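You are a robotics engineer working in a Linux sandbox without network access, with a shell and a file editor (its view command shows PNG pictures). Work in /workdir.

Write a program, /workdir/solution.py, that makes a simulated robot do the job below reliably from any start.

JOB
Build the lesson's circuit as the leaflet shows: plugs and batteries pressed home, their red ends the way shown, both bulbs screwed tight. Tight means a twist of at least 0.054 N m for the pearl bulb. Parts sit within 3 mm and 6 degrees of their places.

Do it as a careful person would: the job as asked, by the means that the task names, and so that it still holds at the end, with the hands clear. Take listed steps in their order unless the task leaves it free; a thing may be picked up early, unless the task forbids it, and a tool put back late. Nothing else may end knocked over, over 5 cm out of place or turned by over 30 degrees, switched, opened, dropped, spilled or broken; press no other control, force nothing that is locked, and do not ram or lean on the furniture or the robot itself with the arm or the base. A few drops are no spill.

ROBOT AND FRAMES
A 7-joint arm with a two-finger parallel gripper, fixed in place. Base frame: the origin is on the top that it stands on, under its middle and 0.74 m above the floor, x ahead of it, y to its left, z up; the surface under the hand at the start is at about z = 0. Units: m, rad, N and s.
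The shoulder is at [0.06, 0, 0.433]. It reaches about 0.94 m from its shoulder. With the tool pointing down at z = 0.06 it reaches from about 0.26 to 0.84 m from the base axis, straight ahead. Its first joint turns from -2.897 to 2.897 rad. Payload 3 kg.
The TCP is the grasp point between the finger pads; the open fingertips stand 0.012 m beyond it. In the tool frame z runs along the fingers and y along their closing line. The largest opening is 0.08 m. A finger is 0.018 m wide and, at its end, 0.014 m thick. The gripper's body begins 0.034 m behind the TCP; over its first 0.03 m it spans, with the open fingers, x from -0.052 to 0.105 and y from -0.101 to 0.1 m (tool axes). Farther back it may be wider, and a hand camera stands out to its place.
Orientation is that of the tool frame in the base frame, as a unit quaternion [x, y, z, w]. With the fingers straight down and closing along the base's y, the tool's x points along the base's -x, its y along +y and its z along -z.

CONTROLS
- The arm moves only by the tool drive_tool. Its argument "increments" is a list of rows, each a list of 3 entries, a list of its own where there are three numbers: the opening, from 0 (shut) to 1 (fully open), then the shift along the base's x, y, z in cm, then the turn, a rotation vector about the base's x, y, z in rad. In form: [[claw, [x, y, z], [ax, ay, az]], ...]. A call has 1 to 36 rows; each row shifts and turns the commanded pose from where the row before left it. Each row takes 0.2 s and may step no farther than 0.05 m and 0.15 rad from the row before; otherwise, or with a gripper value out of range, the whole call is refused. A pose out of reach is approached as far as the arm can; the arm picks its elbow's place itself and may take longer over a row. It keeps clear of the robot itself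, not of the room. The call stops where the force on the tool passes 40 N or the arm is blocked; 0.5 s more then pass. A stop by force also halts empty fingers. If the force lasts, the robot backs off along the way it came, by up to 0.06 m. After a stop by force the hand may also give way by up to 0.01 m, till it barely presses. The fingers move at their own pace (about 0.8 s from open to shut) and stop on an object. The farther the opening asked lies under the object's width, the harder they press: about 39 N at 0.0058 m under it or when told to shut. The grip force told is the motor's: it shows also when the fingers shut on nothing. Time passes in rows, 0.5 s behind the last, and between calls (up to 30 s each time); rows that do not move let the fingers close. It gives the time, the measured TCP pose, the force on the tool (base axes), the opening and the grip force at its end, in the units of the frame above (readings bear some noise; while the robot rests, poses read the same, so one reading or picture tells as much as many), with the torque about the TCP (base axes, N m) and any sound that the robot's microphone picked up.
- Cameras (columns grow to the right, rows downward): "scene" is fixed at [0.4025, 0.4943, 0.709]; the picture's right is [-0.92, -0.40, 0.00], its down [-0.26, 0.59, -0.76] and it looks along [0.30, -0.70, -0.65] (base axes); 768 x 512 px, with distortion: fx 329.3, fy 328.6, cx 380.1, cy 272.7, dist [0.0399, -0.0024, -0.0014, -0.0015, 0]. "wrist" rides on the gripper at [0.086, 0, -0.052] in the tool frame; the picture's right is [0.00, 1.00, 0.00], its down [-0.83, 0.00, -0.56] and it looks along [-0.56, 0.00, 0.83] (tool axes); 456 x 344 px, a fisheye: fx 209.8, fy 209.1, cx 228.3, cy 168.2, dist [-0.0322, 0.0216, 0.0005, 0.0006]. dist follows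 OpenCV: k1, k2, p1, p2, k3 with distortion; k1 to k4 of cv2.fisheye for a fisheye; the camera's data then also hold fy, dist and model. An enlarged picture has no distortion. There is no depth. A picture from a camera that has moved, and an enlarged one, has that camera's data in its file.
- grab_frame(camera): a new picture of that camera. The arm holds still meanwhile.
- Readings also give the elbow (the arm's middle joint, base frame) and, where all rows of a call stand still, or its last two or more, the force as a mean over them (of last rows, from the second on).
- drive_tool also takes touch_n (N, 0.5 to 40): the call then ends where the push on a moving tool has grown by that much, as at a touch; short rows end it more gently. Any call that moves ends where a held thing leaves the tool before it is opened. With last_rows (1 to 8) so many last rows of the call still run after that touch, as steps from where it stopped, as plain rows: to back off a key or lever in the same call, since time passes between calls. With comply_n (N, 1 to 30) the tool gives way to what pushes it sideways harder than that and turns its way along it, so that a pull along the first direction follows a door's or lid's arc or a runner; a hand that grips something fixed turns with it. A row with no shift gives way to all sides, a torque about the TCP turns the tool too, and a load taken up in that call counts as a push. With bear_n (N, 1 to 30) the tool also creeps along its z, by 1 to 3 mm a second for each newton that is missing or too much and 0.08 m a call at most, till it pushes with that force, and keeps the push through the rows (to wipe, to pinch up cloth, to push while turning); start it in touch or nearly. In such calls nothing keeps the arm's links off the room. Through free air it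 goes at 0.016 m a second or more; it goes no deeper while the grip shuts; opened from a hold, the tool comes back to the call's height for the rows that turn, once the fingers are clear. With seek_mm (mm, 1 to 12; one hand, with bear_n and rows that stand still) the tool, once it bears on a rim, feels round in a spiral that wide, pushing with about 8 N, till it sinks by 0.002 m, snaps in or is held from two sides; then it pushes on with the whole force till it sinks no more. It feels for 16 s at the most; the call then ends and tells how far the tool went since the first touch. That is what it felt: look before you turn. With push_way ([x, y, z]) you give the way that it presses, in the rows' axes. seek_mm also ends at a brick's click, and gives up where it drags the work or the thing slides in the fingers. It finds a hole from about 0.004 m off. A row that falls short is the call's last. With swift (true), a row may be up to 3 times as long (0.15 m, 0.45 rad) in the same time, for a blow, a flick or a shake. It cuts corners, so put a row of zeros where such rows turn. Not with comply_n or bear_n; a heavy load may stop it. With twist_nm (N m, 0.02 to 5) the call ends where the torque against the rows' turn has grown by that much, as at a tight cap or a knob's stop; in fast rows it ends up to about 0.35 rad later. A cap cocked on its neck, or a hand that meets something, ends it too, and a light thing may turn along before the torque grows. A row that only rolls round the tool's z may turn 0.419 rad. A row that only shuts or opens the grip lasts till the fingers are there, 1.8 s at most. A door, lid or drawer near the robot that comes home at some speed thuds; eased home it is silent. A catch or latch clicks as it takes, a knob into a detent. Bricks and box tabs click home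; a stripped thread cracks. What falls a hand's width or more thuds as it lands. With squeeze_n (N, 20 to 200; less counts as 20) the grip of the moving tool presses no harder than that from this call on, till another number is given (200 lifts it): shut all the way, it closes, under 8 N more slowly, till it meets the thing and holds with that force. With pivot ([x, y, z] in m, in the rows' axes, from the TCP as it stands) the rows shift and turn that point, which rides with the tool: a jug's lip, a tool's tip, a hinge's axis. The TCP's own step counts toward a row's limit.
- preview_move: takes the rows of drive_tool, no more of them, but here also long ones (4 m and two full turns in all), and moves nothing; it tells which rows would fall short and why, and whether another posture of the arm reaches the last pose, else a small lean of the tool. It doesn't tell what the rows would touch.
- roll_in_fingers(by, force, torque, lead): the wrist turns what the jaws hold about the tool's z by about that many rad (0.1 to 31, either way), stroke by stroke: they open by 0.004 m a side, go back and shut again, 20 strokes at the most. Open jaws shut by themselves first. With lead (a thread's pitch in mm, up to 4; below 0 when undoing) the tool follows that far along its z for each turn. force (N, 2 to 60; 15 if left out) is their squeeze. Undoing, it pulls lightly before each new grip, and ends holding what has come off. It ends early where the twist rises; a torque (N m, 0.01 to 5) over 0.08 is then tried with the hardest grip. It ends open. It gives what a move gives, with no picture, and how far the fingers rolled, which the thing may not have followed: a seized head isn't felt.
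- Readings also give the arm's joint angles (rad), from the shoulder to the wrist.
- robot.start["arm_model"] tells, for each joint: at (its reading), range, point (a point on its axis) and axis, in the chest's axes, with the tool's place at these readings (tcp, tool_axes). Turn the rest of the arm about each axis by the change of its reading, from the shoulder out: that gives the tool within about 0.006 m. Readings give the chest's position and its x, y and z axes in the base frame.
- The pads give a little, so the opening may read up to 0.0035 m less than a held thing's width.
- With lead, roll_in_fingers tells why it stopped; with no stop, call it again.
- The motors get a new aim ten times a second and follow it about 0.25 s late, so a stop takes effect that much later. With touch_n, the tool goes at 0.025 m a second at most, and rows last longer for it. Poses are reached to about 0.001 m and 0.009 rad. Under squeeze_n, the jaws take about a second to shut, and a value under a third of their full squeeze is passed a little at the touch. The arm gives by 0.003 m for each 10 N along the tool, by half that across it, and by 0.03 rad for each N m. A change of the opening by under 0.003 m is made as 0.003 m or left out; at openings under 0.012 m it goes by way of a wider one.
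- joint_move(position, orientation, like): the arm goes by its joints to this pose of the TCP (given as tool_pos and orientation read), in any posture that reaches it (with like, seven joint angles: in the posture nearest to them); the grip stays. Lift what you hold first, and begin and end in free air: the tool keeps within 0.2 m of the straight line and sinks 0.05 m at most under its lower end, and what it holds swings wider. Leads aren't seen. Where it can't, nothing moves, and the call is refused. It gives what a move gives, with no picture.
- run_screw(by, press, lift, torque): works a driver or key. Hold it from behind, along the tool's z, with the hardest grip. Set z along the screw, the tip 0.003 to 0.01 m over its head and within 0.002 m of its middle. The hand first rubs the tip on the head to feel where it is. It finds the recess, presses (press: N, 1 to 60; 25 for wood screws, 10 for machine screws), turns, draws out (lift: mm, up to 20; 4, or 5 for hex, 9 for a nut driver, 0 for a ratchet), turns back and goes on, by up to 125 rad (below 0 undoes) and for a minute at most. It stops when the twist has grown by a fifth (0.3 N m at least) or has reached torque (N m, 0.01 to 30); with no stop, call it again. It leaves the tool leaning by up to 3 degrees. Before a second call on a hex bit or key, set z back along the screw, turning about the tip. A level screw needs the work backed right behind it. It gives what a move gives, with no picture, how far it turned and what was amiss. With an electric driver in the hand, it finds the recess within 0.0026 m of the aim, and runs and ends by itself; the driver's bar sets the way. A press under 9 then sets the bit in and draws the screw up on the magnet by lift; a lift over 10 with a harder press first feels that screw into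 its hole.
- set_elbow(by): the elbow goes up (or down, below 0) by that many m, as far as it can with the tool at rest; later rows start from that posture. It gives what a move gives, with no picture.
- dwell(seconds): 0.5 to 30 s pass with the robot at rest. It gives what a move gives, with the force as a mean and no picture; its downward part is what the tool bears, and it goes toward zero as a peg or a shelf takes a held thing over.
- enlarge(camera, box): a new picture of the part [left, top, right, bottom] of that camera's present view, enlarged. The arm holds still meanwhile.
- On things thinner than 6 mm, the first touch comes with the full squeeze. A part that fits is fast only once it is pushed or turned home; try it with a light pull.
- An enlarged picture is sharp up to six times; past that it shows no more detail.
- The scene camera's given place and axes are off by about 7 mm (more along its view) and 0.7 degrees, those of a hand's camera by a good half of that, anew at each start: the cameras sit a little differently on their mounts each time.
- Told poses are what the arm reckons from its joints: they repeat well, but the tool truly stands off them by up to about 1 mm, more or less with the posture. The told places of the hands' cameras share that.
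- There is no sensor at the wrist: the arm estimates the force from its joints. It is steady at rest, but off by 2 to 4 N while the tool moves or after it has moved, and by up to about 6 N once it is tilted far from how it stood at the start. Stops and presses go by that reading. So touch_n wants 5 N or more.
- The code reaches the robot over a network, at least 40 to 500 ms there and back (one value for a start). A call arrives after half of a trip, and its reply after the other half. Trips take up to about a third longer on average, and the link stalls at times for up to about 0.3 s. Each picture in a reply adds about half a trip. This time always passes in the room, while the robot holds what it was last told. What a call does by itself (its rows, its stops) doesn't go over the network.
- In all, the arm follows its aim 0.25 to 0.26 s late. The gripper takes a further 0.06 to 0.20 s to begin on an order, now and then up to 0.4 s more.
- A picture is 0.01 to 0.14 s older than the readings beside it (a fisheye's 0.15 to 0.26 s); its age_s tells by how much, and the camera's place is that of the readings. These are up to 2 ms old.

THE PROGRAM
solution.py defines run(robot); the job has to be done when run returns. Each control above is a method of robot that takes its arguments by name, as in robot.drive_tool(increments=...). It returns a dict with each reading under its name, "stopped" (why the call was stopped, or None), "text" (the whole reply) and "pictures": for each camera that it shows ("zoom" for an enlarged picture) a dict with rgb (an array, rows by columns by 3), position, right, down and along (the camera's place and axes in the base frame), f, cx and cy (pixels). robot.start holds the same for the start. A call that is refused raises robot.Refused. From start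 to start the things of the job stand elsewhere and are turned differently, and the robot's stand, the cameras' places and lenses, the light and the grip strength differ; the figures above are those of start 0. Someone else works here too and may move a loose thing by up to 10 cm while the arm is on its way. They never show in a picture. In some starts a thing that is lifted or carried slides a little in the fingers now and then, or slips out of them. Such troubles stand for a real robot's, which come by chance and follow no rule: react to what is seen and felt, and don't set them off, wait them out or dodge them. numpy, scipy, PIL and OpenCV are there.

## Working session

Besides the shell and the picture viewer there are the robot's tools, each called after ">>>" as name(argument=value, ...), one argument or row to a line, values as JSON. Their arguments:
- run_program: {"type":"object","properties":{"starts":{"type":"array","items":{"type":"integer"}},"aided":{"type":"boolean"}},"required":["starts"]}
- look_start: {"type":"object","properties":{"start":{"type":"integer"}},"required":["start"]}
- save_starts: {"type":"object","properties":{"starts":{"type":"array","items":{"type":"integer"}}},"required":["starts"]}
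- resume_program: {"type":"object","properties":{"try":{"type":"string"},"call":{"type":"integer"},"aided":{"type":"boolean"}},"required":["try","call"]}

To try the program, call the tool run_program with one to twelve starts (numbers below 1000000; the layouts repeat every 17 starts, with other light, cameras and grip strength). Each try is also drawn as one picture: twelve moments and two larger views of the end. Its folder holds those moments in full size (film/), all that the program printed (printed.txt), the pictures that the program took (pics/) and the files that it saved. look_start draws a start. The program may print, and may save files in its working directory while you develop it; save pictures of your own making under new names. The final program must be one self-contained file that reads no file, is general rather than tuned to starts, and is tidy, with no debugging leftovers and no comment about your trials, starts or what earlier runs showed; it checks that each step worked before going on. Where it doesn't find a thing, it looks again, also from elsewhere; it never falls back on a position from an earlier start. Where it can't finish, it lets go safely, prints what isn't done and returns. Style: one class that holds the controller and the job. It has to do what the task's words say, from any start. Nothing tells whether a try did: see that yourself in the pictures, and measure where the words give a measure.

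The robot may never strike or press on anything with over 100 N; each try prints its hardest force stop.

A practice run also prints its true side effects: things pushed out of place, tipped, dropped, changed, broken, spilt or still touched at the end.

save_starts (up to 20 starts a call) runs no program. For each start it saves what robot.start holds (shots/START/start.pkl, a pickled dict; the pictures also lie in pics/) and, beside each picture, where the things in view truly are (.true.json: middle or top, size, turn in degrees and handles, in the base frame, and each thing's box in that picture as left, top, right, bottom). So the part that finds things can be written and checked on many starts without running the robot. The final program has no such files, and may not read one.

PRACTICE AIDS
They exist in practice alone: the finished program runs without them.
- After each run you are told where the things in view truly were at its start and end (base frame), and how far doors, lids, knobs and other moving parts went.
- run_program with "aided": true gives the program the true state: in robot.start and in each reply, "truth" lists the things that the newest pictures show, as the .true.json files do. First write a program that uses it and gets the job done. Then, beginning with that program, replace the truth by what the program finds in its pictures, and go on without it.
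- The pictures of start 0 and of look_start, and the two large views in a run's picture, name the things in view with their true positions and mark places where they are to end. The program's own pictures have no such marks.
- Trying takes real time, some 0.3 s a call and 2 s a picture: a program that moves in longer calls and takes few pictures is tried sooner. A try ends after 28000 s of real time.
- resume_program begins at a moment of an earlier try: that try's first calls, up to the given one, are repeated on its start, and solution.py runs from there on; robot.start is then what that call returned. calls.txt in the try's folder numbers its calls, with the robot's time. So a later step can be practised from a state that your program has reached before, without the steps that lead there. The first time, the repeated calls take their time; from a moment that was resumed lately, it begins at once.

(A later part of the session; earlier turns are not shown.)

```bash
cd /workdir && for s in 13 16 9; do echo == $s; grep -B9 -A6 "limit at 40" runs/024_start$s/trace.txt | cut -c1-200; done; echo; grep -B6 -A8 "not caught" runs/024_start16/trace.txt | cut -c1-200;  grep -B6 -A6 "fingers past" runs/024_start8/trace.txt | cut -c1-200; head -c 1500 runs/024_start2/calls.txt
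```

```text
== 13
== 16
[264 596s] PUT entry v0 at [427.9 397.8  56.4] arm 0.0
[268 602s]    held agree 0.83 gap 53.2 change [-0.1 -0.1 -0.1  0.7 -1.5  1.5]
[269 602s]    board agree 0.88 n 193 moved [-0.3 -0.2  0.  -0.2  0.1  1.5]
[271 606s]       drive_tool z 59.0 F [-1.6 -0.8  4.5] gap 53.2 stopped in row 4: the force on the tool changed by as much as was aske []   
[271 606s]    lower left 2.7 F [-1.6 -0.8  4.5]
[273 610s] PRESS push switch
[273 610s]    fastening ^0 arm 0.2
[280 622s]    confirm agree 0.81 n 148 moved [-1.4  0.1  1.4  0.  -1.4  0.9]
[282 626s]    lower left -0.1 F [-0.7 -1.   2.1]
[292 637s]       drive_tool z 58.2 F [1.1 0.4 2.2] gap 24.3 stopped in row 1: the force on the tool passed its limit at 40 N (the  []  snap 
[293 638s]    push True steps 10 peak 23 above home -0.8
[294 640s] PICK fuse w20 v0 at [500.3 602.9  20.1] arm 1.5 
[302 660s]    confirm agree 0.74 n 111 moved [-0.1  0.1 -0.   0.9 -0.2 -6.4]
[304 665s]    lower left -0.4 F [0.2 0.9 2.8]
[308 671s]    held agree 0.53 gap 18.9 change [-1.1  0.1  9.6 -0.2  1.5  1.5]
[308 671s] PUT patch ^19 at [222.4 639.1  55. ] arm 0.3
== 9
[628 1250s]    confirm agree 0.90 n 172 moved [-0.2  0.5 -0.1 -0.4  3.4  1.1]
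[630 1254s]    lower left 0.2 F [ 1.5 -0.3  0.1]
[635 1260s]       drive_tool z 58.1 F [-1.9  0.4 12.7] gap 24.3 None []  snap 
[636 1261s]    push True steps 5 peak 20 above home -0.9
[637 1263s] PICK buzzer w20 v0 at [ 144.1 -206.5   27.3] arm 1.6 
[642 1275s]    confirm agree 0.80 n 157 moved [ 0.   0.  -0.  -1.9  0.2 -1.6]
[644 1279s]    lower left 0.7 F [-0.5  1.   1.7]
[648 1285s]    held agree 0.83 gap 19.0 change [-0.1  0.2 -0.2  1.1  6.6 -0.2]
[648 1285s] PUT patch v0 at [179.4 472.   50.7] arm 0.3
[654 1302s]       drive_tool z 49.9 F [ 0.4 -0.8  1.2] gap 19.0 stopped in row 8: the force on the tool passed its limit at 40 N (the  []   
[654 1302s]    lower left 1.2 F [ 0.4 -0.8  1.2]
[659 1308s] !! truth buzzer plug [0.183, 0.493, 0.033] tilt 90 yaw -90.0
[662 1314s] inspect [-239.5 -105.4] [('buzzer', [179.0, 492.0, 32.8], [0.0, 1.0, 0.0], 6.8)] lead 0.00
[662 1314s] PICK buzzer w54 ^49 at [169.  491.9  41.2] arm 0.3 
[667 1331s]    confirm agree 0.82 n 159 moved [ 0.3  0.5  0.   1.1 -0.6  0.5]
[670 1337s]    lower left -0.3 F [-1.2  0.1  1. ]

[784 1571s]    lower left 0.7 F [0.7 0.1 2.2]
[789 1578s] !! truth link plug [0.235, 0.528, 0.033] tilt 90 yaw -135.0
[793 1585s] inspect [-240.7 -119.7] [('link', [229.6, 532.8, 32.6], [0.0, -1.0, -0.0], 3.8)] lead 0.00
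[793 1585s] PICK link w54 v40 at [223.7 538.7  42.6] arm 1.1 
[801 1610s]    confirm agree 0.83 n 129 moved [ 0.1 -0.6 -0.1  1.2  2.3 -4.8]
[803 1615s]    lower left 0.7 F [-1.7 -1.1  2.8]
Trying again: the link was not caught.
[813 1635s] !! truth link plug [0.325, 0.562, 0.033] tilt 90 yaw -135.0
[813 1635s]    refind False agree 0.72
[816 1638s] chart [-236.7 -115.7]
[822 1647s] inspect [-274.7  -19.7] [('link', [319.9, 566.3, 32.6], [0.0, -1.0, -0.0], 3.4)] lead 1.38
[822 1647s] PICK link w54 v30 at [315.4 570.9  43.8] arm 2.3 
[831 1677s]    confirm agree 0.80 n 133 moved [ 0.4 -0.4 -0.1  1.6  1.  -1.6]
[833 1681s]    lower left -0.2 F [-1.3 -0.6  3.3]
[837 1687s]    held agree 0.96 gap 53.5 change [-0.7 -0.4  0.1 -1.8 -2.5  0.4]
[194 371s]       drive_tool z 44.9 F [-6.6  0.6 14.1] gap 21.2 None []  snap 
[195 372s]    push True steps 8 peak 20 above home -0.6
[197 376s] PICK fuse w54 ^0 at [724.2 293.6  20.1] arm 0.2 
[202 387s]    confirm agree 0.64 n 209 moved [ 0.1 -0.1 -0.1 -0.  -0.2  0.9]
[204 390s]       drive_tool z 34.0 F [-0.2  0.3 -0.5] gap 60.7 stopped in row 4: the force on the tool changed by as much as was aske []   
[204 390s]    lower left 14.0 F [-0.2  0.3 -0.5]
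Trying again: the fuse did not let the fingers past.
[208 395s] !! truth fuse plug [0.716, 0.327, 0.011] tilt 90 yaw -38.0
[208 395s] chart [-409.    -1.5]
[215 404s] inspect [-395.   -59.5] [] lead 1.28
[228 433s] inspect [-417.   -19.5] [('fuse', [711.1, 321.7, 10.6], [0.0, -1.0, 0.0], 3.8)] lead 1.26
[228 433s] PICK fuse w20 v20 at [713.7 319.7  19.5] arm 0.2 
[232 448s]    confirm agree 0.77 n 109 moved [-0.1  0.1 -0.  -0.1  0.7  1.4]
1 1.4 s drive_tool
2 2.7 s joint_move
3 3.9 s dwell
4 4.0 s enlarge
5 6.2 s joint_move
6 7.3 s dwell
7 7.5 s enlarge
8 10.4 s joint_move
9 11.6 s dwell
10 11.7 s enlarge
11 13.1 s joint_move
12 14.3 s dwell
13 14.4 s enlarge
14 16.5 s joint_move
15 17.6 s dwell
16 17.8 s enlarge
17 19.8 s joint_move
18 20.9 s dwell
19 21.1 s enlarge
20 23.6 s joint_move
21 26.0 s joint_move
22 27.2 s dwell
23 27.3 s enlarge
24 29.4 s joint_move
25 30.6 s dwell
26 30.8 s enlarge
27 32.8 s joint_move
28 34.7 s joint_move
29 35.9 s dwell
30 36.0 s enlarge
31 37.6 s joint_move
32 38.7 s dwell
33 38.9 s enlarge
34 40.9 s joint_move
35 42.1 s dwell
36 42.2 s enlarge
37 44.8 s joint_move
38 45.9 s dwell
39 46.0 s enlarge
40 49.1 s joint_move
41 51.7 s joint_move
42 52.9 s dwell
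43 53.0 s enlarge
44 56.6 s joint_move
45 57.8 s dwell
46 57.9 s enlarge
47 60.5 s joint_move
48 62.6 s joint_move
49 63.8 s dwell
50 63.9 s enlarge
51 72.5 s joint_move
52 75.0 s joint_move
53 76.2 s dwell
54 76.3 s enlarge
55 78.8 s joint_move
56 81.0 s joint_move
57 82.2 s dwell
58 82.3 s enlarge
59 90.9 s joint_move
60 92.0 s dwell
61 92.2 s enlarge
62 94.7 s joint_move
63 97.0 s joint_move
64 98.1 s dwell
65 98.3 s enlarge
66 108.8 s joint_move
67 109.9 s dwell
68 110.1 s enlarge
69 112.9 s joint_move
70 114.0 s dwell
71 114.2 s enlarge
72 119.7 s joint_move
73 120.9 s dwell
74 121.0 s enlarge
75 124.3 s joint_move
76 125.5 s dwell
77 125.7 s enlarge
78 136.2 s joint_move
79 137.3 s dwell
80 137.5 s enlarge
81 140.1 s jo
```

```bash
cd /workdir; cat mk.sh; wc -l src/*.py; cat src/a_geometry.py src/b_models.py
```

```text
#!/bin/bash
cd /workdir
python - "$1" <<'P'
import os,sys
parts=[open('src/'+f).read().rstrip('\n')+'\n' for f in sorted(os.listdir('src')) if f.endswith('.py')]
s=parts[0]+''.join(('\n' if p.startswith(' ') else '\n\n')+p for p in parts[1:])
if sys.argv[1]!='final': s+=open('stage/trace.py').read()
open('solution.py','w').write(s);compile(s,'solution.py','exec');print(s.count('\n'),'lines')
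P
  235 src/a_geometry.py
  231 src/b_models.py
  381 src/c_vision.py
  219 src/d_motion.py
  272 src/e_looking.py
  217 src/f_planning.py
  141 src/g_handling.py
  133 src/h_job.py
 1829 total
"""Builds the lesson circuit: eleven plugs, two bulbs and two batteries, in the leaflet's order."""
import heapq
import itertools
from contextlib import suppress
from types import SimpleNamespace

import cv2
import numpy as np
from scipy import ndimage
from scipy.spatial.transform import Rotation

# ---------------------------------------------------------------- poses and boxes

X, Y, Z = np.eye(3)
MM = 0.001
DEG = np.pi / 180


def turn(axis, angle=1.0):
    return Rotation.from_rotvec(np.asarray(axis, float) * angle).as_matrix()


def pose(place=(0, 0, 0), axes=None):
    T = np.eye(4)
    T[:3, 3] = place
    if axes is not None:
        T[:3, :3] = axes
    return T


def spun(axis, angle):
    return pose(axes=turn(axis, angle))


def flat(x, y, z, yaw=0.0):
    return pose((x, y, z), turn(Z, yaw))


def inverse(T):
    return pose(-T[:3, :3].T @ T[:3, 3], T[:3, :3].T)


def apply(T, points):
    return np.asarray(points, float) @ T[:3, :3].T + T[:3, 3]


def moved(T, shift):
    return pose(T[:3, 3] + shift, T[:3, :3])


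def nudged(T, step):
    """T shifted by step[:3] and turned about its own origin by step[3:], both in base axes."""
    return pose(T[:3, 3] + step[:3], turn(step[3:]) @ T[:3, :3])


def difference(T, start):
    """The step for which nudged(start, step) is T."""
    return np.r_[T[:3, 3] - start[:3, 3], Rotation.from_matrix(T[:3, :3] @ start[:3, :3].T).as_rotvec()]


def unit(v):
    return v / np.maximum(np.linalg.norm(v, axis=-1, keepdims=True), 1e-12)


def span(x, y, z):
    """A box, as (pose, half sizes), from its extents in mm."""
    limits = np.sort(np.array([x, y, z], float)) * MM
    return pose(limits.mean(1)), (limits[:, 1] - limits[:, 0]) / 2


def placed(T, boxes):
    return [(T @ frame, half) for frame, half in boxes]


def stacked(boxes):
    return np.array([b[0] for b in boxes]), np.array([b[1] for b in boxes])


def point_gaps(points, frames, halves):
    """Signed distance of every point to every box."""
    local = np.einsum('...bi,bij->...bj', points[..., None, :] - frames[:, :3, 3], frames[:, :3, :3])
    out = np.abs(local) - halves
    return np.linalg.norm(np.maximum(out, 0), axis=-1) + np.minimum(out.max(-1), 0)


def pair_gaps(A, a, B, b):
    """Gap between paired boxes along their best separating axis."""
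    R = A[:, :3, :3].transpose(0, 2, 1) @ B[:, :3, :3]
    t = np.einsum('nji,nj->ni', A[:, :3, :3], B[:, :3, 3] - A[:, :3, 3])
    M = np.abs(R)
    own = np.abs(t) - a - np.einsum('nij,nj->ni', M, b)
    other = np.abs(np.einsum('nij,ni->nj', R, t)) - b - np.einsum('nij,ni->nj', M, a)
    i, j = [1, 2, 0], [2, 0, 1]
    cross = (np.abs(t[:, j, None] * R[:, i] - t[:, i, None] * R[:, j])
             - a[:, i, None] * M[:, j] - a[:, j, None] * M[:, i]
             - b[:, None, i] * M[:, :, j] - b[:, None, j] * M[:, :, i])
    length = np.sqrt(np.maximum(1 - R ** 2, 1e-12))
    cross = np.where(length > 0.05, cross / length, -1.0)
    return np.maximum(np.maximum(own.max(1), other.max(1)), cross.max((1, 2)))


def box_gaps(poses, boxes, room, cap=0.03):
    """Gap, up to cap, between the room and each of the boxes when they ride on each of the poses."""
    frames, halves = stacked(boxes)
    frames = np.asarray(poses)[:, None] @ frames
    near = point_gaps(frames[..., :3, 3], *room) - np.linalg.norm(halves, axis=1)[:, None] < cap
    n, k, b = np.nonzero(near)
    gaps = np.full(frames.shape[:2], cap)
    if len(n):
        np.minimum.at(gaps, (n, k), pair_gaps(frames[n, k], halves[k], room[0][b], room[1][b]))
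    return gaps


def hidden(points, eye, frames, halves):
    """Which of the points a box hides from the eye."""
    start = np.einsum('bi,bij->bj', eye - frames[:, :3, 3], frames[:, :3, :3])
    way = np.einsum('ni,bij->nbj', points - eye, frames[:, :3, :3])
    way = np.where(np.abs(way) < 1e-9, 1e-9, way)
    first, second = (-halves - start) / way, (halves - start) / way
    enter, leave = np.minimum(first, second).max(2), np.maximum(first, second).min(2)
    return ((enter < leave) & (enter > 0) & (enter < 0.995)).any(1)


# ---------------------------------------------------------------- the arm and its hand

SHOULDER = np.array([0.06, 0.0, 0.433])
UPPER_ARM, FOREARM, ELBOW_OFFSET = 0.316, 0.384, 0.0825
LINKS = [(0, 0, 0), (0, 0, -90), (0, UPPER_ARM, 90), (ELBOW_OFFSET, 0, 90),
         (-ELBOW_OFFSET, FOREARM, -90), (0, 0, 90), (0.088, 0, 90)]
JOINT_SIGN = np.array([1, 1, 1, -1, 1, -1, 1.0])
JOINT_ZERO = np.array([0, 0, 0, 0, 0, np.pi, np.pi / 4])
JOINT_RANGE = np.array([[-2.8, 2.8], [-1.68, 1.68], [-2.8, 2.8], [0.58, 3.0], [-2.8, 2.8], [-0.53, 2.3], [-3.6, 2.03]])
FLANGE_TO_TOOL = flat(0, 0, 0.207, 135 * DEG)

# Balls that cover the links: link, then middle and radius in mm.
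BALLS = np.array([
    (0, 0, 0, -310, 66), (0, 0, 0, -270, 70), (0, 0, 0, -230, 64), (0, 0, 0, -190, 60), (0, 0, 0, -140, 60),
    (0, 0, -30, -80, 60), (0, 0, -72, 0, 60), (1, 0, 0, 72, 60), (1, 0, 0, 0, 60), (1, 0, -80, 30, 60),
    (1, 0, -150, 0, 60), (2, 0, 0, -90, 60), (2, 40, 30, -40, 60), (2, 82, 55, 0, 60), (3, 0, 0, 55, 60),
    (3, -40, 40, 30, 60), (3, -82, 100, 0, 60), (4, 0, 0, -220, 60), (4, 0, 60, -160, 45), (4, 0, 85, -100, 35),
    (4, 0, 85, -50, 40), (4, 0, 75, 0, 55), (4, 0, 30, 0, 52), (5, 0, 0, 5, 52), (5, 45, 15, 0, 52),
    (5, 88, 35, 0, 48), (5, 88, -10, 0, 46), (6, 0, 0, 70, 47), (6, 42, 42, 80, 38)])
TRUNK, WRIST, SWINGING = slice(0, 12), slice(18, None), slice(10, None)

HAND_BODY = [span((-21, 21), (-101, 101), (-45, -34)), span((-26, 26), (-104, 104), (-60, -45)),
             span((-32, 32), (-104, 104), (-128, -60)), span((-53, -30), (-22, 22), (-86, -44)),
             (pose((0.0935, 0, -0.0675), turn(Y, -34 * DEG)), np.array([15, 18, 13]) * MM),
             (pose((0.055, 0, -0.087), turn(Y, -20 * DEG)), np.array([32, 10, 7]) * MM)]
STAND = [span((-200, 143), (-139, 221), (68, 101)), span((-100, 60), (-96, 96), (100, 240)),
         span((-210, -120), (130, 220), (100, 1000))]
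DOWNWARD = np.diag([-1.0, 1.0, -1.0])
FULL_OPENING = 0.08
HAND_MARGIN = 0.014  # The robot keeps its hand this much farther from its trunk than the boxes and balls would.


def fingers(opening):
    """Boxes of both fingers; the first two are the tips."""
    g = opening / 2 / MM
    return [span((-w, w), (side * (g + inner), side * (g + outer)), z)
            for w, inner, outer, z in ((9, 0, 14.5, (-7, 12)), (10, 4, 21, (-16, -7)), (11, 10, 27, (-34, -16)))
            for side in (1, -1)]


def link(index, angle):
    a, d, twist = LINKS[index]
    c, s, ct, st = np.cos(angle), np.sin(angle), np.cos(twist * DEG), np.sin(twist * DEG)
    T = np.zeros(np.shape(angle) + (4, 4))
    T[..., 0, 0], T[..., 0, 1], T[..., 0, 3], T[..., 3, 3] = c, -s, a, 1
    T[..., 1, 0], T[..., 1, 1], T[..., 1, 2], T[..., 1, 3] = s * ct, c * ct, -st, -st * d
    T[..., 2, 0], T[..., 2, 1], T[..., 2, 2], T[..., 2, 3] = s * st, c * st, ct, ct * d
    return T


def link_frames(joints):
    """Frames of the seven links and, last, of the tool."""
    angles = np.asarray(joints) * JOINT_SIGN + JOINT_ZERO
    frames = [pose(SHOULDER)]
    for i in range(7):
        frames.append(frames[-1] @ link(i, angles[..., i]))
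    return np.stack(frames[1:] + [frames[-1] @ FLANGE_TO_TOOL], -3)


def postures(tool, last=None):
    """All joint angles that give the tool's pose, for a sweep of the last joint."""
    last = (np.linspace(*JOINT_RANGE[6], 110) if last is None else last) + JOINT_ZERO[6]
    sixth = tool @ inverse(FLANGE_TO_TOOL) @ np.linalg.inv(link(6, last))
    back = np.einsum('nji,nj->ni', sixth[:, :3, :3], SHOULDER - sixth[:, :3, 3])
    upper, fore = np.hypot(UPPER_ARM, ELBOW_OFFSET), np.hypot(FOREARM, ELBOW_OFFSET)
    with np.errstate(invalid='ignore', divide='ignore'):
        elbow = (np.arccos((upper ** 2 + fore ** 2 - (back ** 2).sum(1)) / (2 * upper * fore))
                 + np.arctan2(UPPER_ARM, ELBOW_OFFSET) + np.arctan2(FOREARM, ELBOW_OFFSET) - 2 * np.pi)
        across = ELBOW_OFFSET * (1 - np.cos(elbow)) - UPPER_ARM * np.sin(elbow)
        along = ELBOW_OFFSET * np.sin(elbow) - UPPER_ARM * np.cos(elbow) - FOREARM
        roll = np.arcsin(back[:, 2] / across)
    good = np.tile(np.nonzero(np.isfinite(roll))[0], 2)
    roll = np.where(np.arange(len(good)) < len(good) // 2, roll[good], np.pi - roll[good])
    pitch = np.arctan2(along[good], across[good] * np.cos(roll)) - np.arctan2(back[good, 1], back[good, 0])
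    lower = link(3, elbow[good]) @ link(4, roll) @ link(5, pitch)
    R = sixth[good, :3, :3] @ lower[:, :3, :3].transpose(0, 2, 1)
    angles = np.vstack([np.column_stack([np.arctan2(s * R[:, 1, 2], s * R[:, 0, 2]),
                                         s * np.arccos(np.clip(R[:, 2, 2], -1, 1)),
                                         np.arctan2(s * R[:, 2, 1], -s * R[:, 2, 0]),
                                         elbow[good], roll, pitch, last[good]]) for s in (1, -1)])
    middle = JOINT_RANGE.mean(1)
    joints = ((angles - JOINT_ZERO) * JOINT_SIGN - middle + np.pi) % (2 * np.pi) - np.pi + middle
    return joints[((joints >= JOINT_RANGE[:, 0]) & (joints <= JOINT_RANGE[:, 1])).all(1)]


def nearest_posture(tool, joints):
    """The posture for the tool's pose that is closest to the given one, or None."""
    sweep = np.r_[np.linspace(-0.1, 0.1, 81), np.linspace(-1, 1, 100)]
    found = postures(tool, joints[6] + sweep)
    return found[np.argmin(((found - joints) ** 2).sum(1))] if len(found) else None


def strain(joints):
    """Grows near the joints' limits and with an awkward elbow or wrist."""
    room = np.minimum(joints - JOINT_RANGE[:, 0], JOINT_RANGE[:, 1] - joints)
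    return 1.5 * np.exp(-room / 0.1).sum(-1) + 0.3 * joints[..., 2] ** 2 + 0.1 * joints[..., 4] ** 2


def arm_gaps(joints, room):
    """Least gap of the links to the room, and of wrist and hand to the arm's own trunk."""
    frames = link_frames(joints)
    own = frames[:, BALLS[:, 0]]
    middles = np.einsum('nkij,kj->nki', own[..., :3, :3], BALLS[:, 1:4] * MM) + own[..., :3, 3]
    radii = BALLS[:, 4] * MM
    to_room = (point_gaps(middles[:, SWINGING], *room).min(2) - radii[SWINGING]).min(1)
    apart = np.linalg.norm(middles[:, WRIST, None] - middles[:, None, TRUNK], axis=-1)
    to_wrist = (apart - radii[WRIST, None] - radii[TRUNK]).min((1, 2))
    trunk = np.einsum('nki,nij->nkj', middles[:, TRUNK] - frames[:, 7, None, :3, 3], frames[:, 7, :3, :3])
    to_hand = (point_gaps(trunk, *stacked(HAND_BODY + fingers(FULL_OPENING)[:2])).min(2) - radii[TRUNK]).min(1)
    return np.minimum(to_room, np.minimum(to_wrist, to_hand - HAND_MARGIN))


# ---------------------------------------------------------------- what the things look like (sizes in mm)

# A paint: its place in the chroma plane, how far it may fade or deepen, and its range of log brightness.
PAINTS = {name: np.array(values, np.float32) for name, values in dict(
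    blue=(-0.33, -0.072, 0.45, 1.2, -0.5, 1.0), navy=(-0.18, -0.025, 0.5, 1.15, -1.0, 0.05),
    green=(-0.06, 0.24, 0.35, 1.3, -0.8, 1.0), yellow=(0.34, 0.1, 0.55, 1.25, -0.6, 1.0),
    orange=(0.44, -0.04, 0.58, 1.25, -0.5, 1.0), red=(0.38, -0.2, 0.35, 1.8, -0.8, 1.0),
    wood=(0.15, 0.005, 0.65, 1.6, -0.6, 1.0), brass=(0.2, 0.07, 0.4, 1.6, -0.3, 1.0),
    black=(-0.03, -0.01, -1.5, 1.2, -2.2, -0.15), grey=(-0.04, -0.005, -0.5, 1.2, -0.35, 0.55),
    white=(-0.02, 0.0, -1.5, 1.2, 0.3, 1.3), steel=(-0.03, 0.0, -2.0, 2.0, -0.4, 1.3),
    hole=(0.1, 0.0, 0.0, 2.0, -2.2, -0.3)).items()}


def block(paint, half, bevel, middle=(0, 0, 0)):
    """A convex solid: a box with rounded edges."""
    corner = unit(np.array([c for c in itertools.product(range(4), repeat=3) if sum(c) == 3], float))
    signs = np.array(list(itertools.product((-1, 1), repeat=3)))
    points = (signs[:, None] * (np.subtract(half, bevel) + bevel * corner)).reshape(-1, 3) + middle
    core = (pose(np.multiply(middle, MM)), (np.array(half) - 0.4 * bevel - 0.1) * MM)
    return SimpleNamespace(points=points * MM, paint=PAINTS[paint], core=core)


def lathe(paint, profile, frame=np.eye(4)):
    """A convex solid turned about z from (radius, height) pairs."""
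    angles = np.linspace(0, 2 * np.pi, 20, endpoint=False)
    points = np.array([(r * np.cos(a), r * np.sin(a), z) for r, z in profile for a in angles]) * MM
    radius = max(r for r, _ in profile)
    heights = [z for r, z in profile if r > 0.7 * radius]
    side = (-0.62 * radius, 0.62 * radius)
    core = placed(frame, [span(side, side, (min(heights) + 0.2, max(heights) - 0.2))])[0]
    return SimpleNamespace(points=apply(frame, points), paint=PAINTS[paint], core=core)


def bounds(solid):
    return span(*np.c_[solid.points.min(0), solid.points.max(0)] / MM)


def along(ring, spacing):
    """Evenly spaced points on a closed polygon, and the polygon's direction at each."""
    sides = np.roll(ring, -1, 0) - ring
    ends = np.cumsum(np.linalg.norm(sides[:, :2], axis=1))
    count = max(4, int(ends[-1] / spacing))
    places = (np.arange(count) + 0.5) * ends[-1] / count
    k = np.searchsorted(ends, places)
    share = (ends[k] - places) / np.linalg.norm(sides[k, :2], axis=1)
    return ring[k] + (1 - share[:, None]) * sides[k], sides[k]


def mark(paint, corners, height, spacing=2.0, frame=np.eye(4)):
    """The border of a flat printed shape, as rows of point, direction, facing and paint."""
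    points, ways = along(np.c_[corners, np.full(len(corners), height)], spacing)
    rest = np.tile(np.r_[frame[:3, 2], paint], (len(points), 1))
    return np.c_[apply(frame, points * MM), unit(ways) @ frame[:3, :3].T, rest]


def oblong(x, y):
    (left, right), (low, high) = sorted(x), sorted(y)
    return np.array([(left, low), (right, low), (right, high), (left, high)], float)


def disc(x, y, radius):
    angles = np.linspace(0, 2 * np.pi, 48, endpoint=False)
    return np.c_[x + radius * np.cos(angles), y + radius * np.sin(angles)]


def shape(solids, marks=(), spacing=2 * MM):
    return SimpleNamespace(solids=solids, marks=np.vstack([np.zeros((0, 15)), *marks]), spacing=spacing,
                           cores=[solid.core for solid in solids])


PANEL_TOP, RACK_TOP = 26 * MM, 22 * MM
PIN_OFFSET = 19
ROWS, COLUMNS = (87, 29, -29, -87), (-88, 0, 88)
SOCKETS = [(-108, ROWS[0]), (108, ROWS[0])] + [(x, y) for y in ROWS[1:] for x in COLUMNS]
HOLDERS = [(-34, ROWS[0]), (34, ROWS[0])]
RINGS = np.array([(x + side * PIN_OFFSET, y) for x, y in SOCKETS for side in (-1, 1)])


def panel_model():
    marks = [mark(PAINTS['brass'], disc(x, y, 5), 26.5) for x, y in RINGS]
    holders = [block(paint, half, 0.5, (x + shift, y, 26 + half[2])) for x, y in HOLDERS for paint, shift, half in (
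        ('red', -28.25, (2, 8, 8)), ('black', -19, (3, 10, 7)), ('black', 19, (3, 10, 7)), ('black', 28.25, (2, 8, 8)))]
    slab = block('white', (160, 120, 13), 0.5, (0, 0, 13))
    return SimpleNamespace(shape=shape([slab, *holders], marks, 6 * MM), top=PANEL_TOP,
                           boxes=[bounds(solid) for solid in (slab, *holders)])


def rack_model(sockets, bulb_holes=(), cradles=()):
    marks = [mark(PAINTS['hole'], disc(x + side * PIN_OFFSET, y, 2.8), 22, 1.2) for x, y in sockets for side in (-1, 1)]
    marks += [mark(PAINTS['hole'], disc(x, y, 5), 22, 1.5) for x, y in bulb_holes]
    posts = [span((x + side * 16, x + side * 23), (y - 13, y + 13), (22, 28)) for x, y in cradles for side in (-1, 1)]
    slab = block('wood', (100, 130, 11), 0.5, (0, 0, 11))
    return SimpleNamespace(shape=shape([slab], marks, 6 * MM), top=RACK_TOP, boxes=[bounds(slab), *posts],
                           sockets=sockets, bulb_holes=bulb_holes, cradles=cradles)


PANEL = panel_model()
RACKS = [rack_model([(x, y) for x in (-46, 46) for y in (-95, -31.7, 31.7, 95)]),
         rack_model([(-46, -95), (-46, -31.7), (-46, 31.7)], [(46, -95), (46, -31.7)], [(46, 31.7), (0, 95)])]

# The leaflet, from the middle of its foot; the walls and the lab stand, from where the panel stood at first.
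LEAFLET_WIDTH, LEAFLET_LEAN = 424, spun(X, -30 * DEG)
LEAFLET_BOXES = placed(LEAFLET_LEAN, [span((-217, 217), (-1, 40), (0, 310))])
SURROUNDINGS = [span((-2000, 2000), (340, 1000), (0, 2000)), span((760, 1000), (-2000, 2000), (0, 2000)),
                span((570, 760), (190, 340), (0, 600))]


def grips(width, closing, approach, angles, seats, cost=0.0, middle=(0, 0, 0)):
    """Tool poses in a thing's frame. A seat is where the gripped middle sits between the pads, x and z, and a cost."""
    tools, costs = [], []
    for angle, side, (x, z, extra) in itertools.product(angles, (1, -1), seats):
        ahead = turn(closing, angle * DEG) @ approach
        axes = np.column_stack([np.cross(side * closing, ahead), side * closing, ahead])
        tools.append(pose(np.multiply(middle, MM), axes) @ pose((-x * MM, 0, -z * MM)))
        costs.append(cost + extra)
    return SimpleNamespace(width=width * MM, tools=np.array(tools), costs=np.array(costs))


def presses(width, top):
    """Tool poses with the fingertips just over a thing's top. A leaning hand bears on the centre line with its edge."""
    family = grips(width, X, -Z, range(-50, 51, 5), [(0, 13, 0.0)], middle=(0, 0, top))
    for k, tool in enumerate(family.tools):
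        lean = round(tool[2, 0], 3)
        family.tools[k] = tool @ pose((8 * MM * np.sign(lean), 0, 0))
        family.costs[k] = 1.5 * (lean != 0) + 8 * lean ** 2
    return family


def pushes():
    """Tool poses with the shut fingers just over the ground, behind a thing that is to be pushed along x."""
    choices = list(itertools.product((0, np.pi), (0, -20, 20), (-10, -5, 0, 5, 10)))
    tools = [pose(np.array([-13, aside, 14 + abs(lean) / 8]) * MM, turn(Y, lean * DEG) @ turn(Z, yaw) @ DOWNWARD)
             for yaw, lean, aside in choices]
    return SimpleNamespace(tools=np.array(tools), costs=np.abs(choices) @ (0, 0.02, 0.1))


PUSHES = pushes()
PLUG_SEATS = [(0, 6, 0.0), (0, 9.5, 0.15), (0, 13, 0.8)]
BY_ENDS = grips(54, X, -Z, range(-180, 180, 5), PLUG_SEATS)
OFF_CENTRE = grips(54, X, -Z, (-100, -90, -80, 80, 90, 100), [(x, 6, abs(x) / 4) for x in (-7, -4, 4, 7)])
BY_SIDES = grips(22, Y, -Z, range(-50, 51, 10), PLUG_SEATS[:2], 0.3)
BY_FACES = [grips(20, Z, side * Y, range(-40, 41, 20), PLUG_SEATS[:2], 0.3) for side in (1, -1)]
BY_CORNERS = [grips(20, Z, side * Y, (-25, -12, 0, 12, 25), [(0, 9, 0.0)], 2.0, (x, -7.5 * side, 0))
              for side in (1, -1) for x in (-20.5, 20.5)]
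ON_TOP = presses(17, 10)


def plug(name, paint, ink, lines, knob=(), red_end=False):
    """A plug in its own frame: x along it, away from a red end, and z from the pins to its top."""
    body = block(paint, (27, 11, 10), 2)
    pins = [lathe('steel', [(0.8, -25), (2, -23), (2, -10)], pose((x * MM, 0, 0))) for x in (-PIN_OFFSET, PIN_OFFSET)]
    blurred_ink = np.r_[PAINTS[paint][:2], -0.5, 1.2, ink]
    marks = [mark(blurred_ink, oblong(x, y), 10.4) for x, y in lines]
    rough = [body]
    if red_end:
        marks.append(mark(PAINTS['red'], oblong((-25, -14), (-9, 9)), 10.4))
        marks += [mark(PAINTS['red'], oblong((-27, -16.5), (-7.5, 7.5)), 11, frame=spun(X, a * DEG)) for a in (-90, 90)]
        rough.append(block('red', (5.5, 11, 10), 2, (-21.5, 0, 0)))
    ends = [np.eye(4), spun(Z, np.pi)]
    return SimpleNamespace(
        name=name, paint=PAINTS[paint], shape=shape([body, *pins, *knob], marks), rough=shape(rough, spacing=3 * MM),
        boxes=[bounds(solid) for solid in (body, *knob, *pins)],
        attitudes=[turn(Z, yaw * DEG) @ turn(Y, pitch * DEG) @ turn(X, roll * DEG)
                   for yaw in range(0, 360 if red_end else 180, 10) for pitch in (0, -25, 25) for roll in (0, 45)],
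        rests=[(Y, 0, 11), (-Y, 0, 11), (Z, 0, 10), (-Z, 0, 10)],
        twins=[end @ spun(X, k * np.pi / 2) for end in ends[:1 + red_end] for k in range(4)],
        alike=ends[:2 - red_end], grips=[BY_ENDS, OFF_CENTRE, BY_SIDES] + BY_CORNERS + ([] if knob else BY_FACES),
        fastening=ON_TOP, squeeze=200, home=36 * MM, entry=7 * MM, rim=15 * MM)


DARK, LIGHT = (-2.2, 0.3), (0.1, 1.3)
LEADS = [((-23, -10), (-0.8, 0.8)), ((10, 23), (-0.8, 0.8))]
LINE = [((-23, 23), (-0.8, 0.8))]
FRAME = [((-10, 10), (3.8, 5)), ((-10, 10), (-5, -3.8)), ((-10, -8.8), (-5, 5)), ((8.8, 10), (-5, 5))]
BULB_SOCKET = [lathe('steel', [(7.5, 10), (7.5, 20)])]
BUTTON = [lathe('steel', [(8, 10), (8, 13.5)]), lathe('black', [(6.3, 13.5), (6.3, 18), (5.3, 19)])]
DOME = [lathe('green', [(5, 10), (5, 15), (4.4, 17.6), (2.6, 19.4), (0, 20)])]
LINK = plug('link', 'black', LIGHT, LINE)
FUSE = plug('fuse', 'orange', DARK, LINE + FRAME)
RESISTOR = plug('resistor', 'blue', LIGHT, LEADS + FRAME)
SWITCH = plug('push switch', 'red', LIGHT, LEADS, BUTTON)
DIODE = plug('diode', 'green', LIGHT, LEADS[1:], DOME, red_end=True)
BUZZER = plug('buzzer', 'grey', DARK, LEADS[1:], [lathe('black', [(8.5, 10), (8.5, 16.3), (7.8, 17.2)])], red_end=True)
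WHITE_LAMP = plug('white lamp', 'white', DARK, LEADS, BULB_SOCKET)
YELLOW_LAMP = plug('yellow lamp', 'yellow', DARK, LEADS, BULB_SOCKET)


def battery():
    """A battery along x, its red end toward -x."""
    frame = spun(Y, np.pi / 2)
    cell = shape([lathe('red', [(7, -24), (7, -11)], frame), lathe('navy', [(7, -11), (7, 25)], frame)])
    return SimpleNamespace(
        name='battery', paint=PAINTS['navy'], shape=cell, rough=cell, boxes=[span((-25, 25), (-6.5, 6.5), (-6.5, 6.5))],
        attitudes=[turn(Z, yaw * DEG) for yaw in range(0, 360, 10)], rests=[(X, 90, 7.2)], twins=[np.eye(4)],
        alike=[spun(X, angle * DEG) for angle in range(0, 360, 4)], squeeze=200,
        grips=[grips(14, Y, -Z, [0], [(0, 6, 0.0), (0, 8.5, 0.5)]),
               grips(14, Y, -Z, [-30, -20, -10, 10, 20, 30], [(0, 8.5, 0.0)], 2.0), grips(50, X, -Z, [0], [(0, 6, 0.0)], 3.0)],
        fastening=presses(0, 7), home=37 * MM, entry=None, rim=12 * MM)


def bulb():
    """A bulb about the middle of its glass, its thread toward -z."""
    glass = lathe('white', [(8.4 * np.sin(a), 8.6 * np.cos(a)) for a in np.arange(0, 120, 18) * DEG] + [(5.3, -10.5)])
    whole = shape([glass, lathe('steel', [(4.7, -10.5), (4.7, -17.8), (2.5, -19.3)])], spacing=MM)
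    families = [grips(16.8, X, -Z, range(0, 125, 5), [(0, 3.8, 0.0), (0, 8.5, 0.3), (5, 8.3, 0.6), (-5, 8.3, 0.6)])]
    down, points = turn(X, 79 * DEG) @ -Z, np.vstack([solid.points for solid in whole.solids]) / MM
    seats = [(x, 7.5, x * x / 8) for x in range(-6, 7, 2)]
    for slant in range(-60, 61, 10):
        closing = turn(down, slant * DEG) @ np.cross(down, X)
        ends = points[[np.argmin(points @ closing), np.argmax(points @ closing)]]
        families.append(grips(round(np.ptp(ends @ closing)), closing, down, (-12, 0, 12), seats,
                              2.0 + (slant / 35) ** 2, ends.mean(0)))
    return SimpleNamespace(
        name='bulb', paint=PAINTS['white'], shape=whole, rough=whole,
        boxes=[span((-7.5, 7.5), (-7.5, 7.5), (-8, 8)), span((-4.5, 4.5), (-4.5, 4.5), (-19, -8))],
        attitudes=[np.eye(3)] + [turn(Z, yaw * DEG) @ turn(Y, 79 * DEG) for yaw in range(0, 360, 20)],
        rests=[(Z, 79, 8.3), (Z, 0, 10.3)], twins=[np.eye(4)],
        alike=[spun(Z, angle * DEG) for angle in range(0, 360, 10)], squeeze=25,
        grips=families, fastening=grips(16.8, X, -Z, [0], [(0, 3.8, 0.0)]), home=66.4 * MM, entry=4.3 * MM, rim=9 * MM)


BATTERY, BULB = battery(), bulb()
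KINDS = [SWITCH, FUSE, LINK, WHITE_LAMP, YELLOW_LAMP, RESISTOR, DIODE, BUZZER, BULB, BATTERY]

# The leaflet's steps, each from left to right. Every red end points left.
LESSON = [[(SWITCH, SOCKETS[0]), (FUSE, SOCKETS[1])],
          [(LINK, SOCKETS[2]), (WHITE_LAMP, SOCKETS[3]), (YELLOW_LAMP, SOCKETS[4])],
          [(RESISTOR, SOCKETS[5]), (DIODE, SOCKETS[6]), (LINK, SOCKETS[7])],
          [(RESISTOR, SOCKETS[8]), (BUZZER, SOCKETS[9]), (LINK, SOCKETS[10])],
          [(BULB, SOCKETS[3]), (BULB, SOCKETS[4])],
          [(BATTERY, HOLDERS[0]), (BATTERY, HOLDERS[1])]]
```

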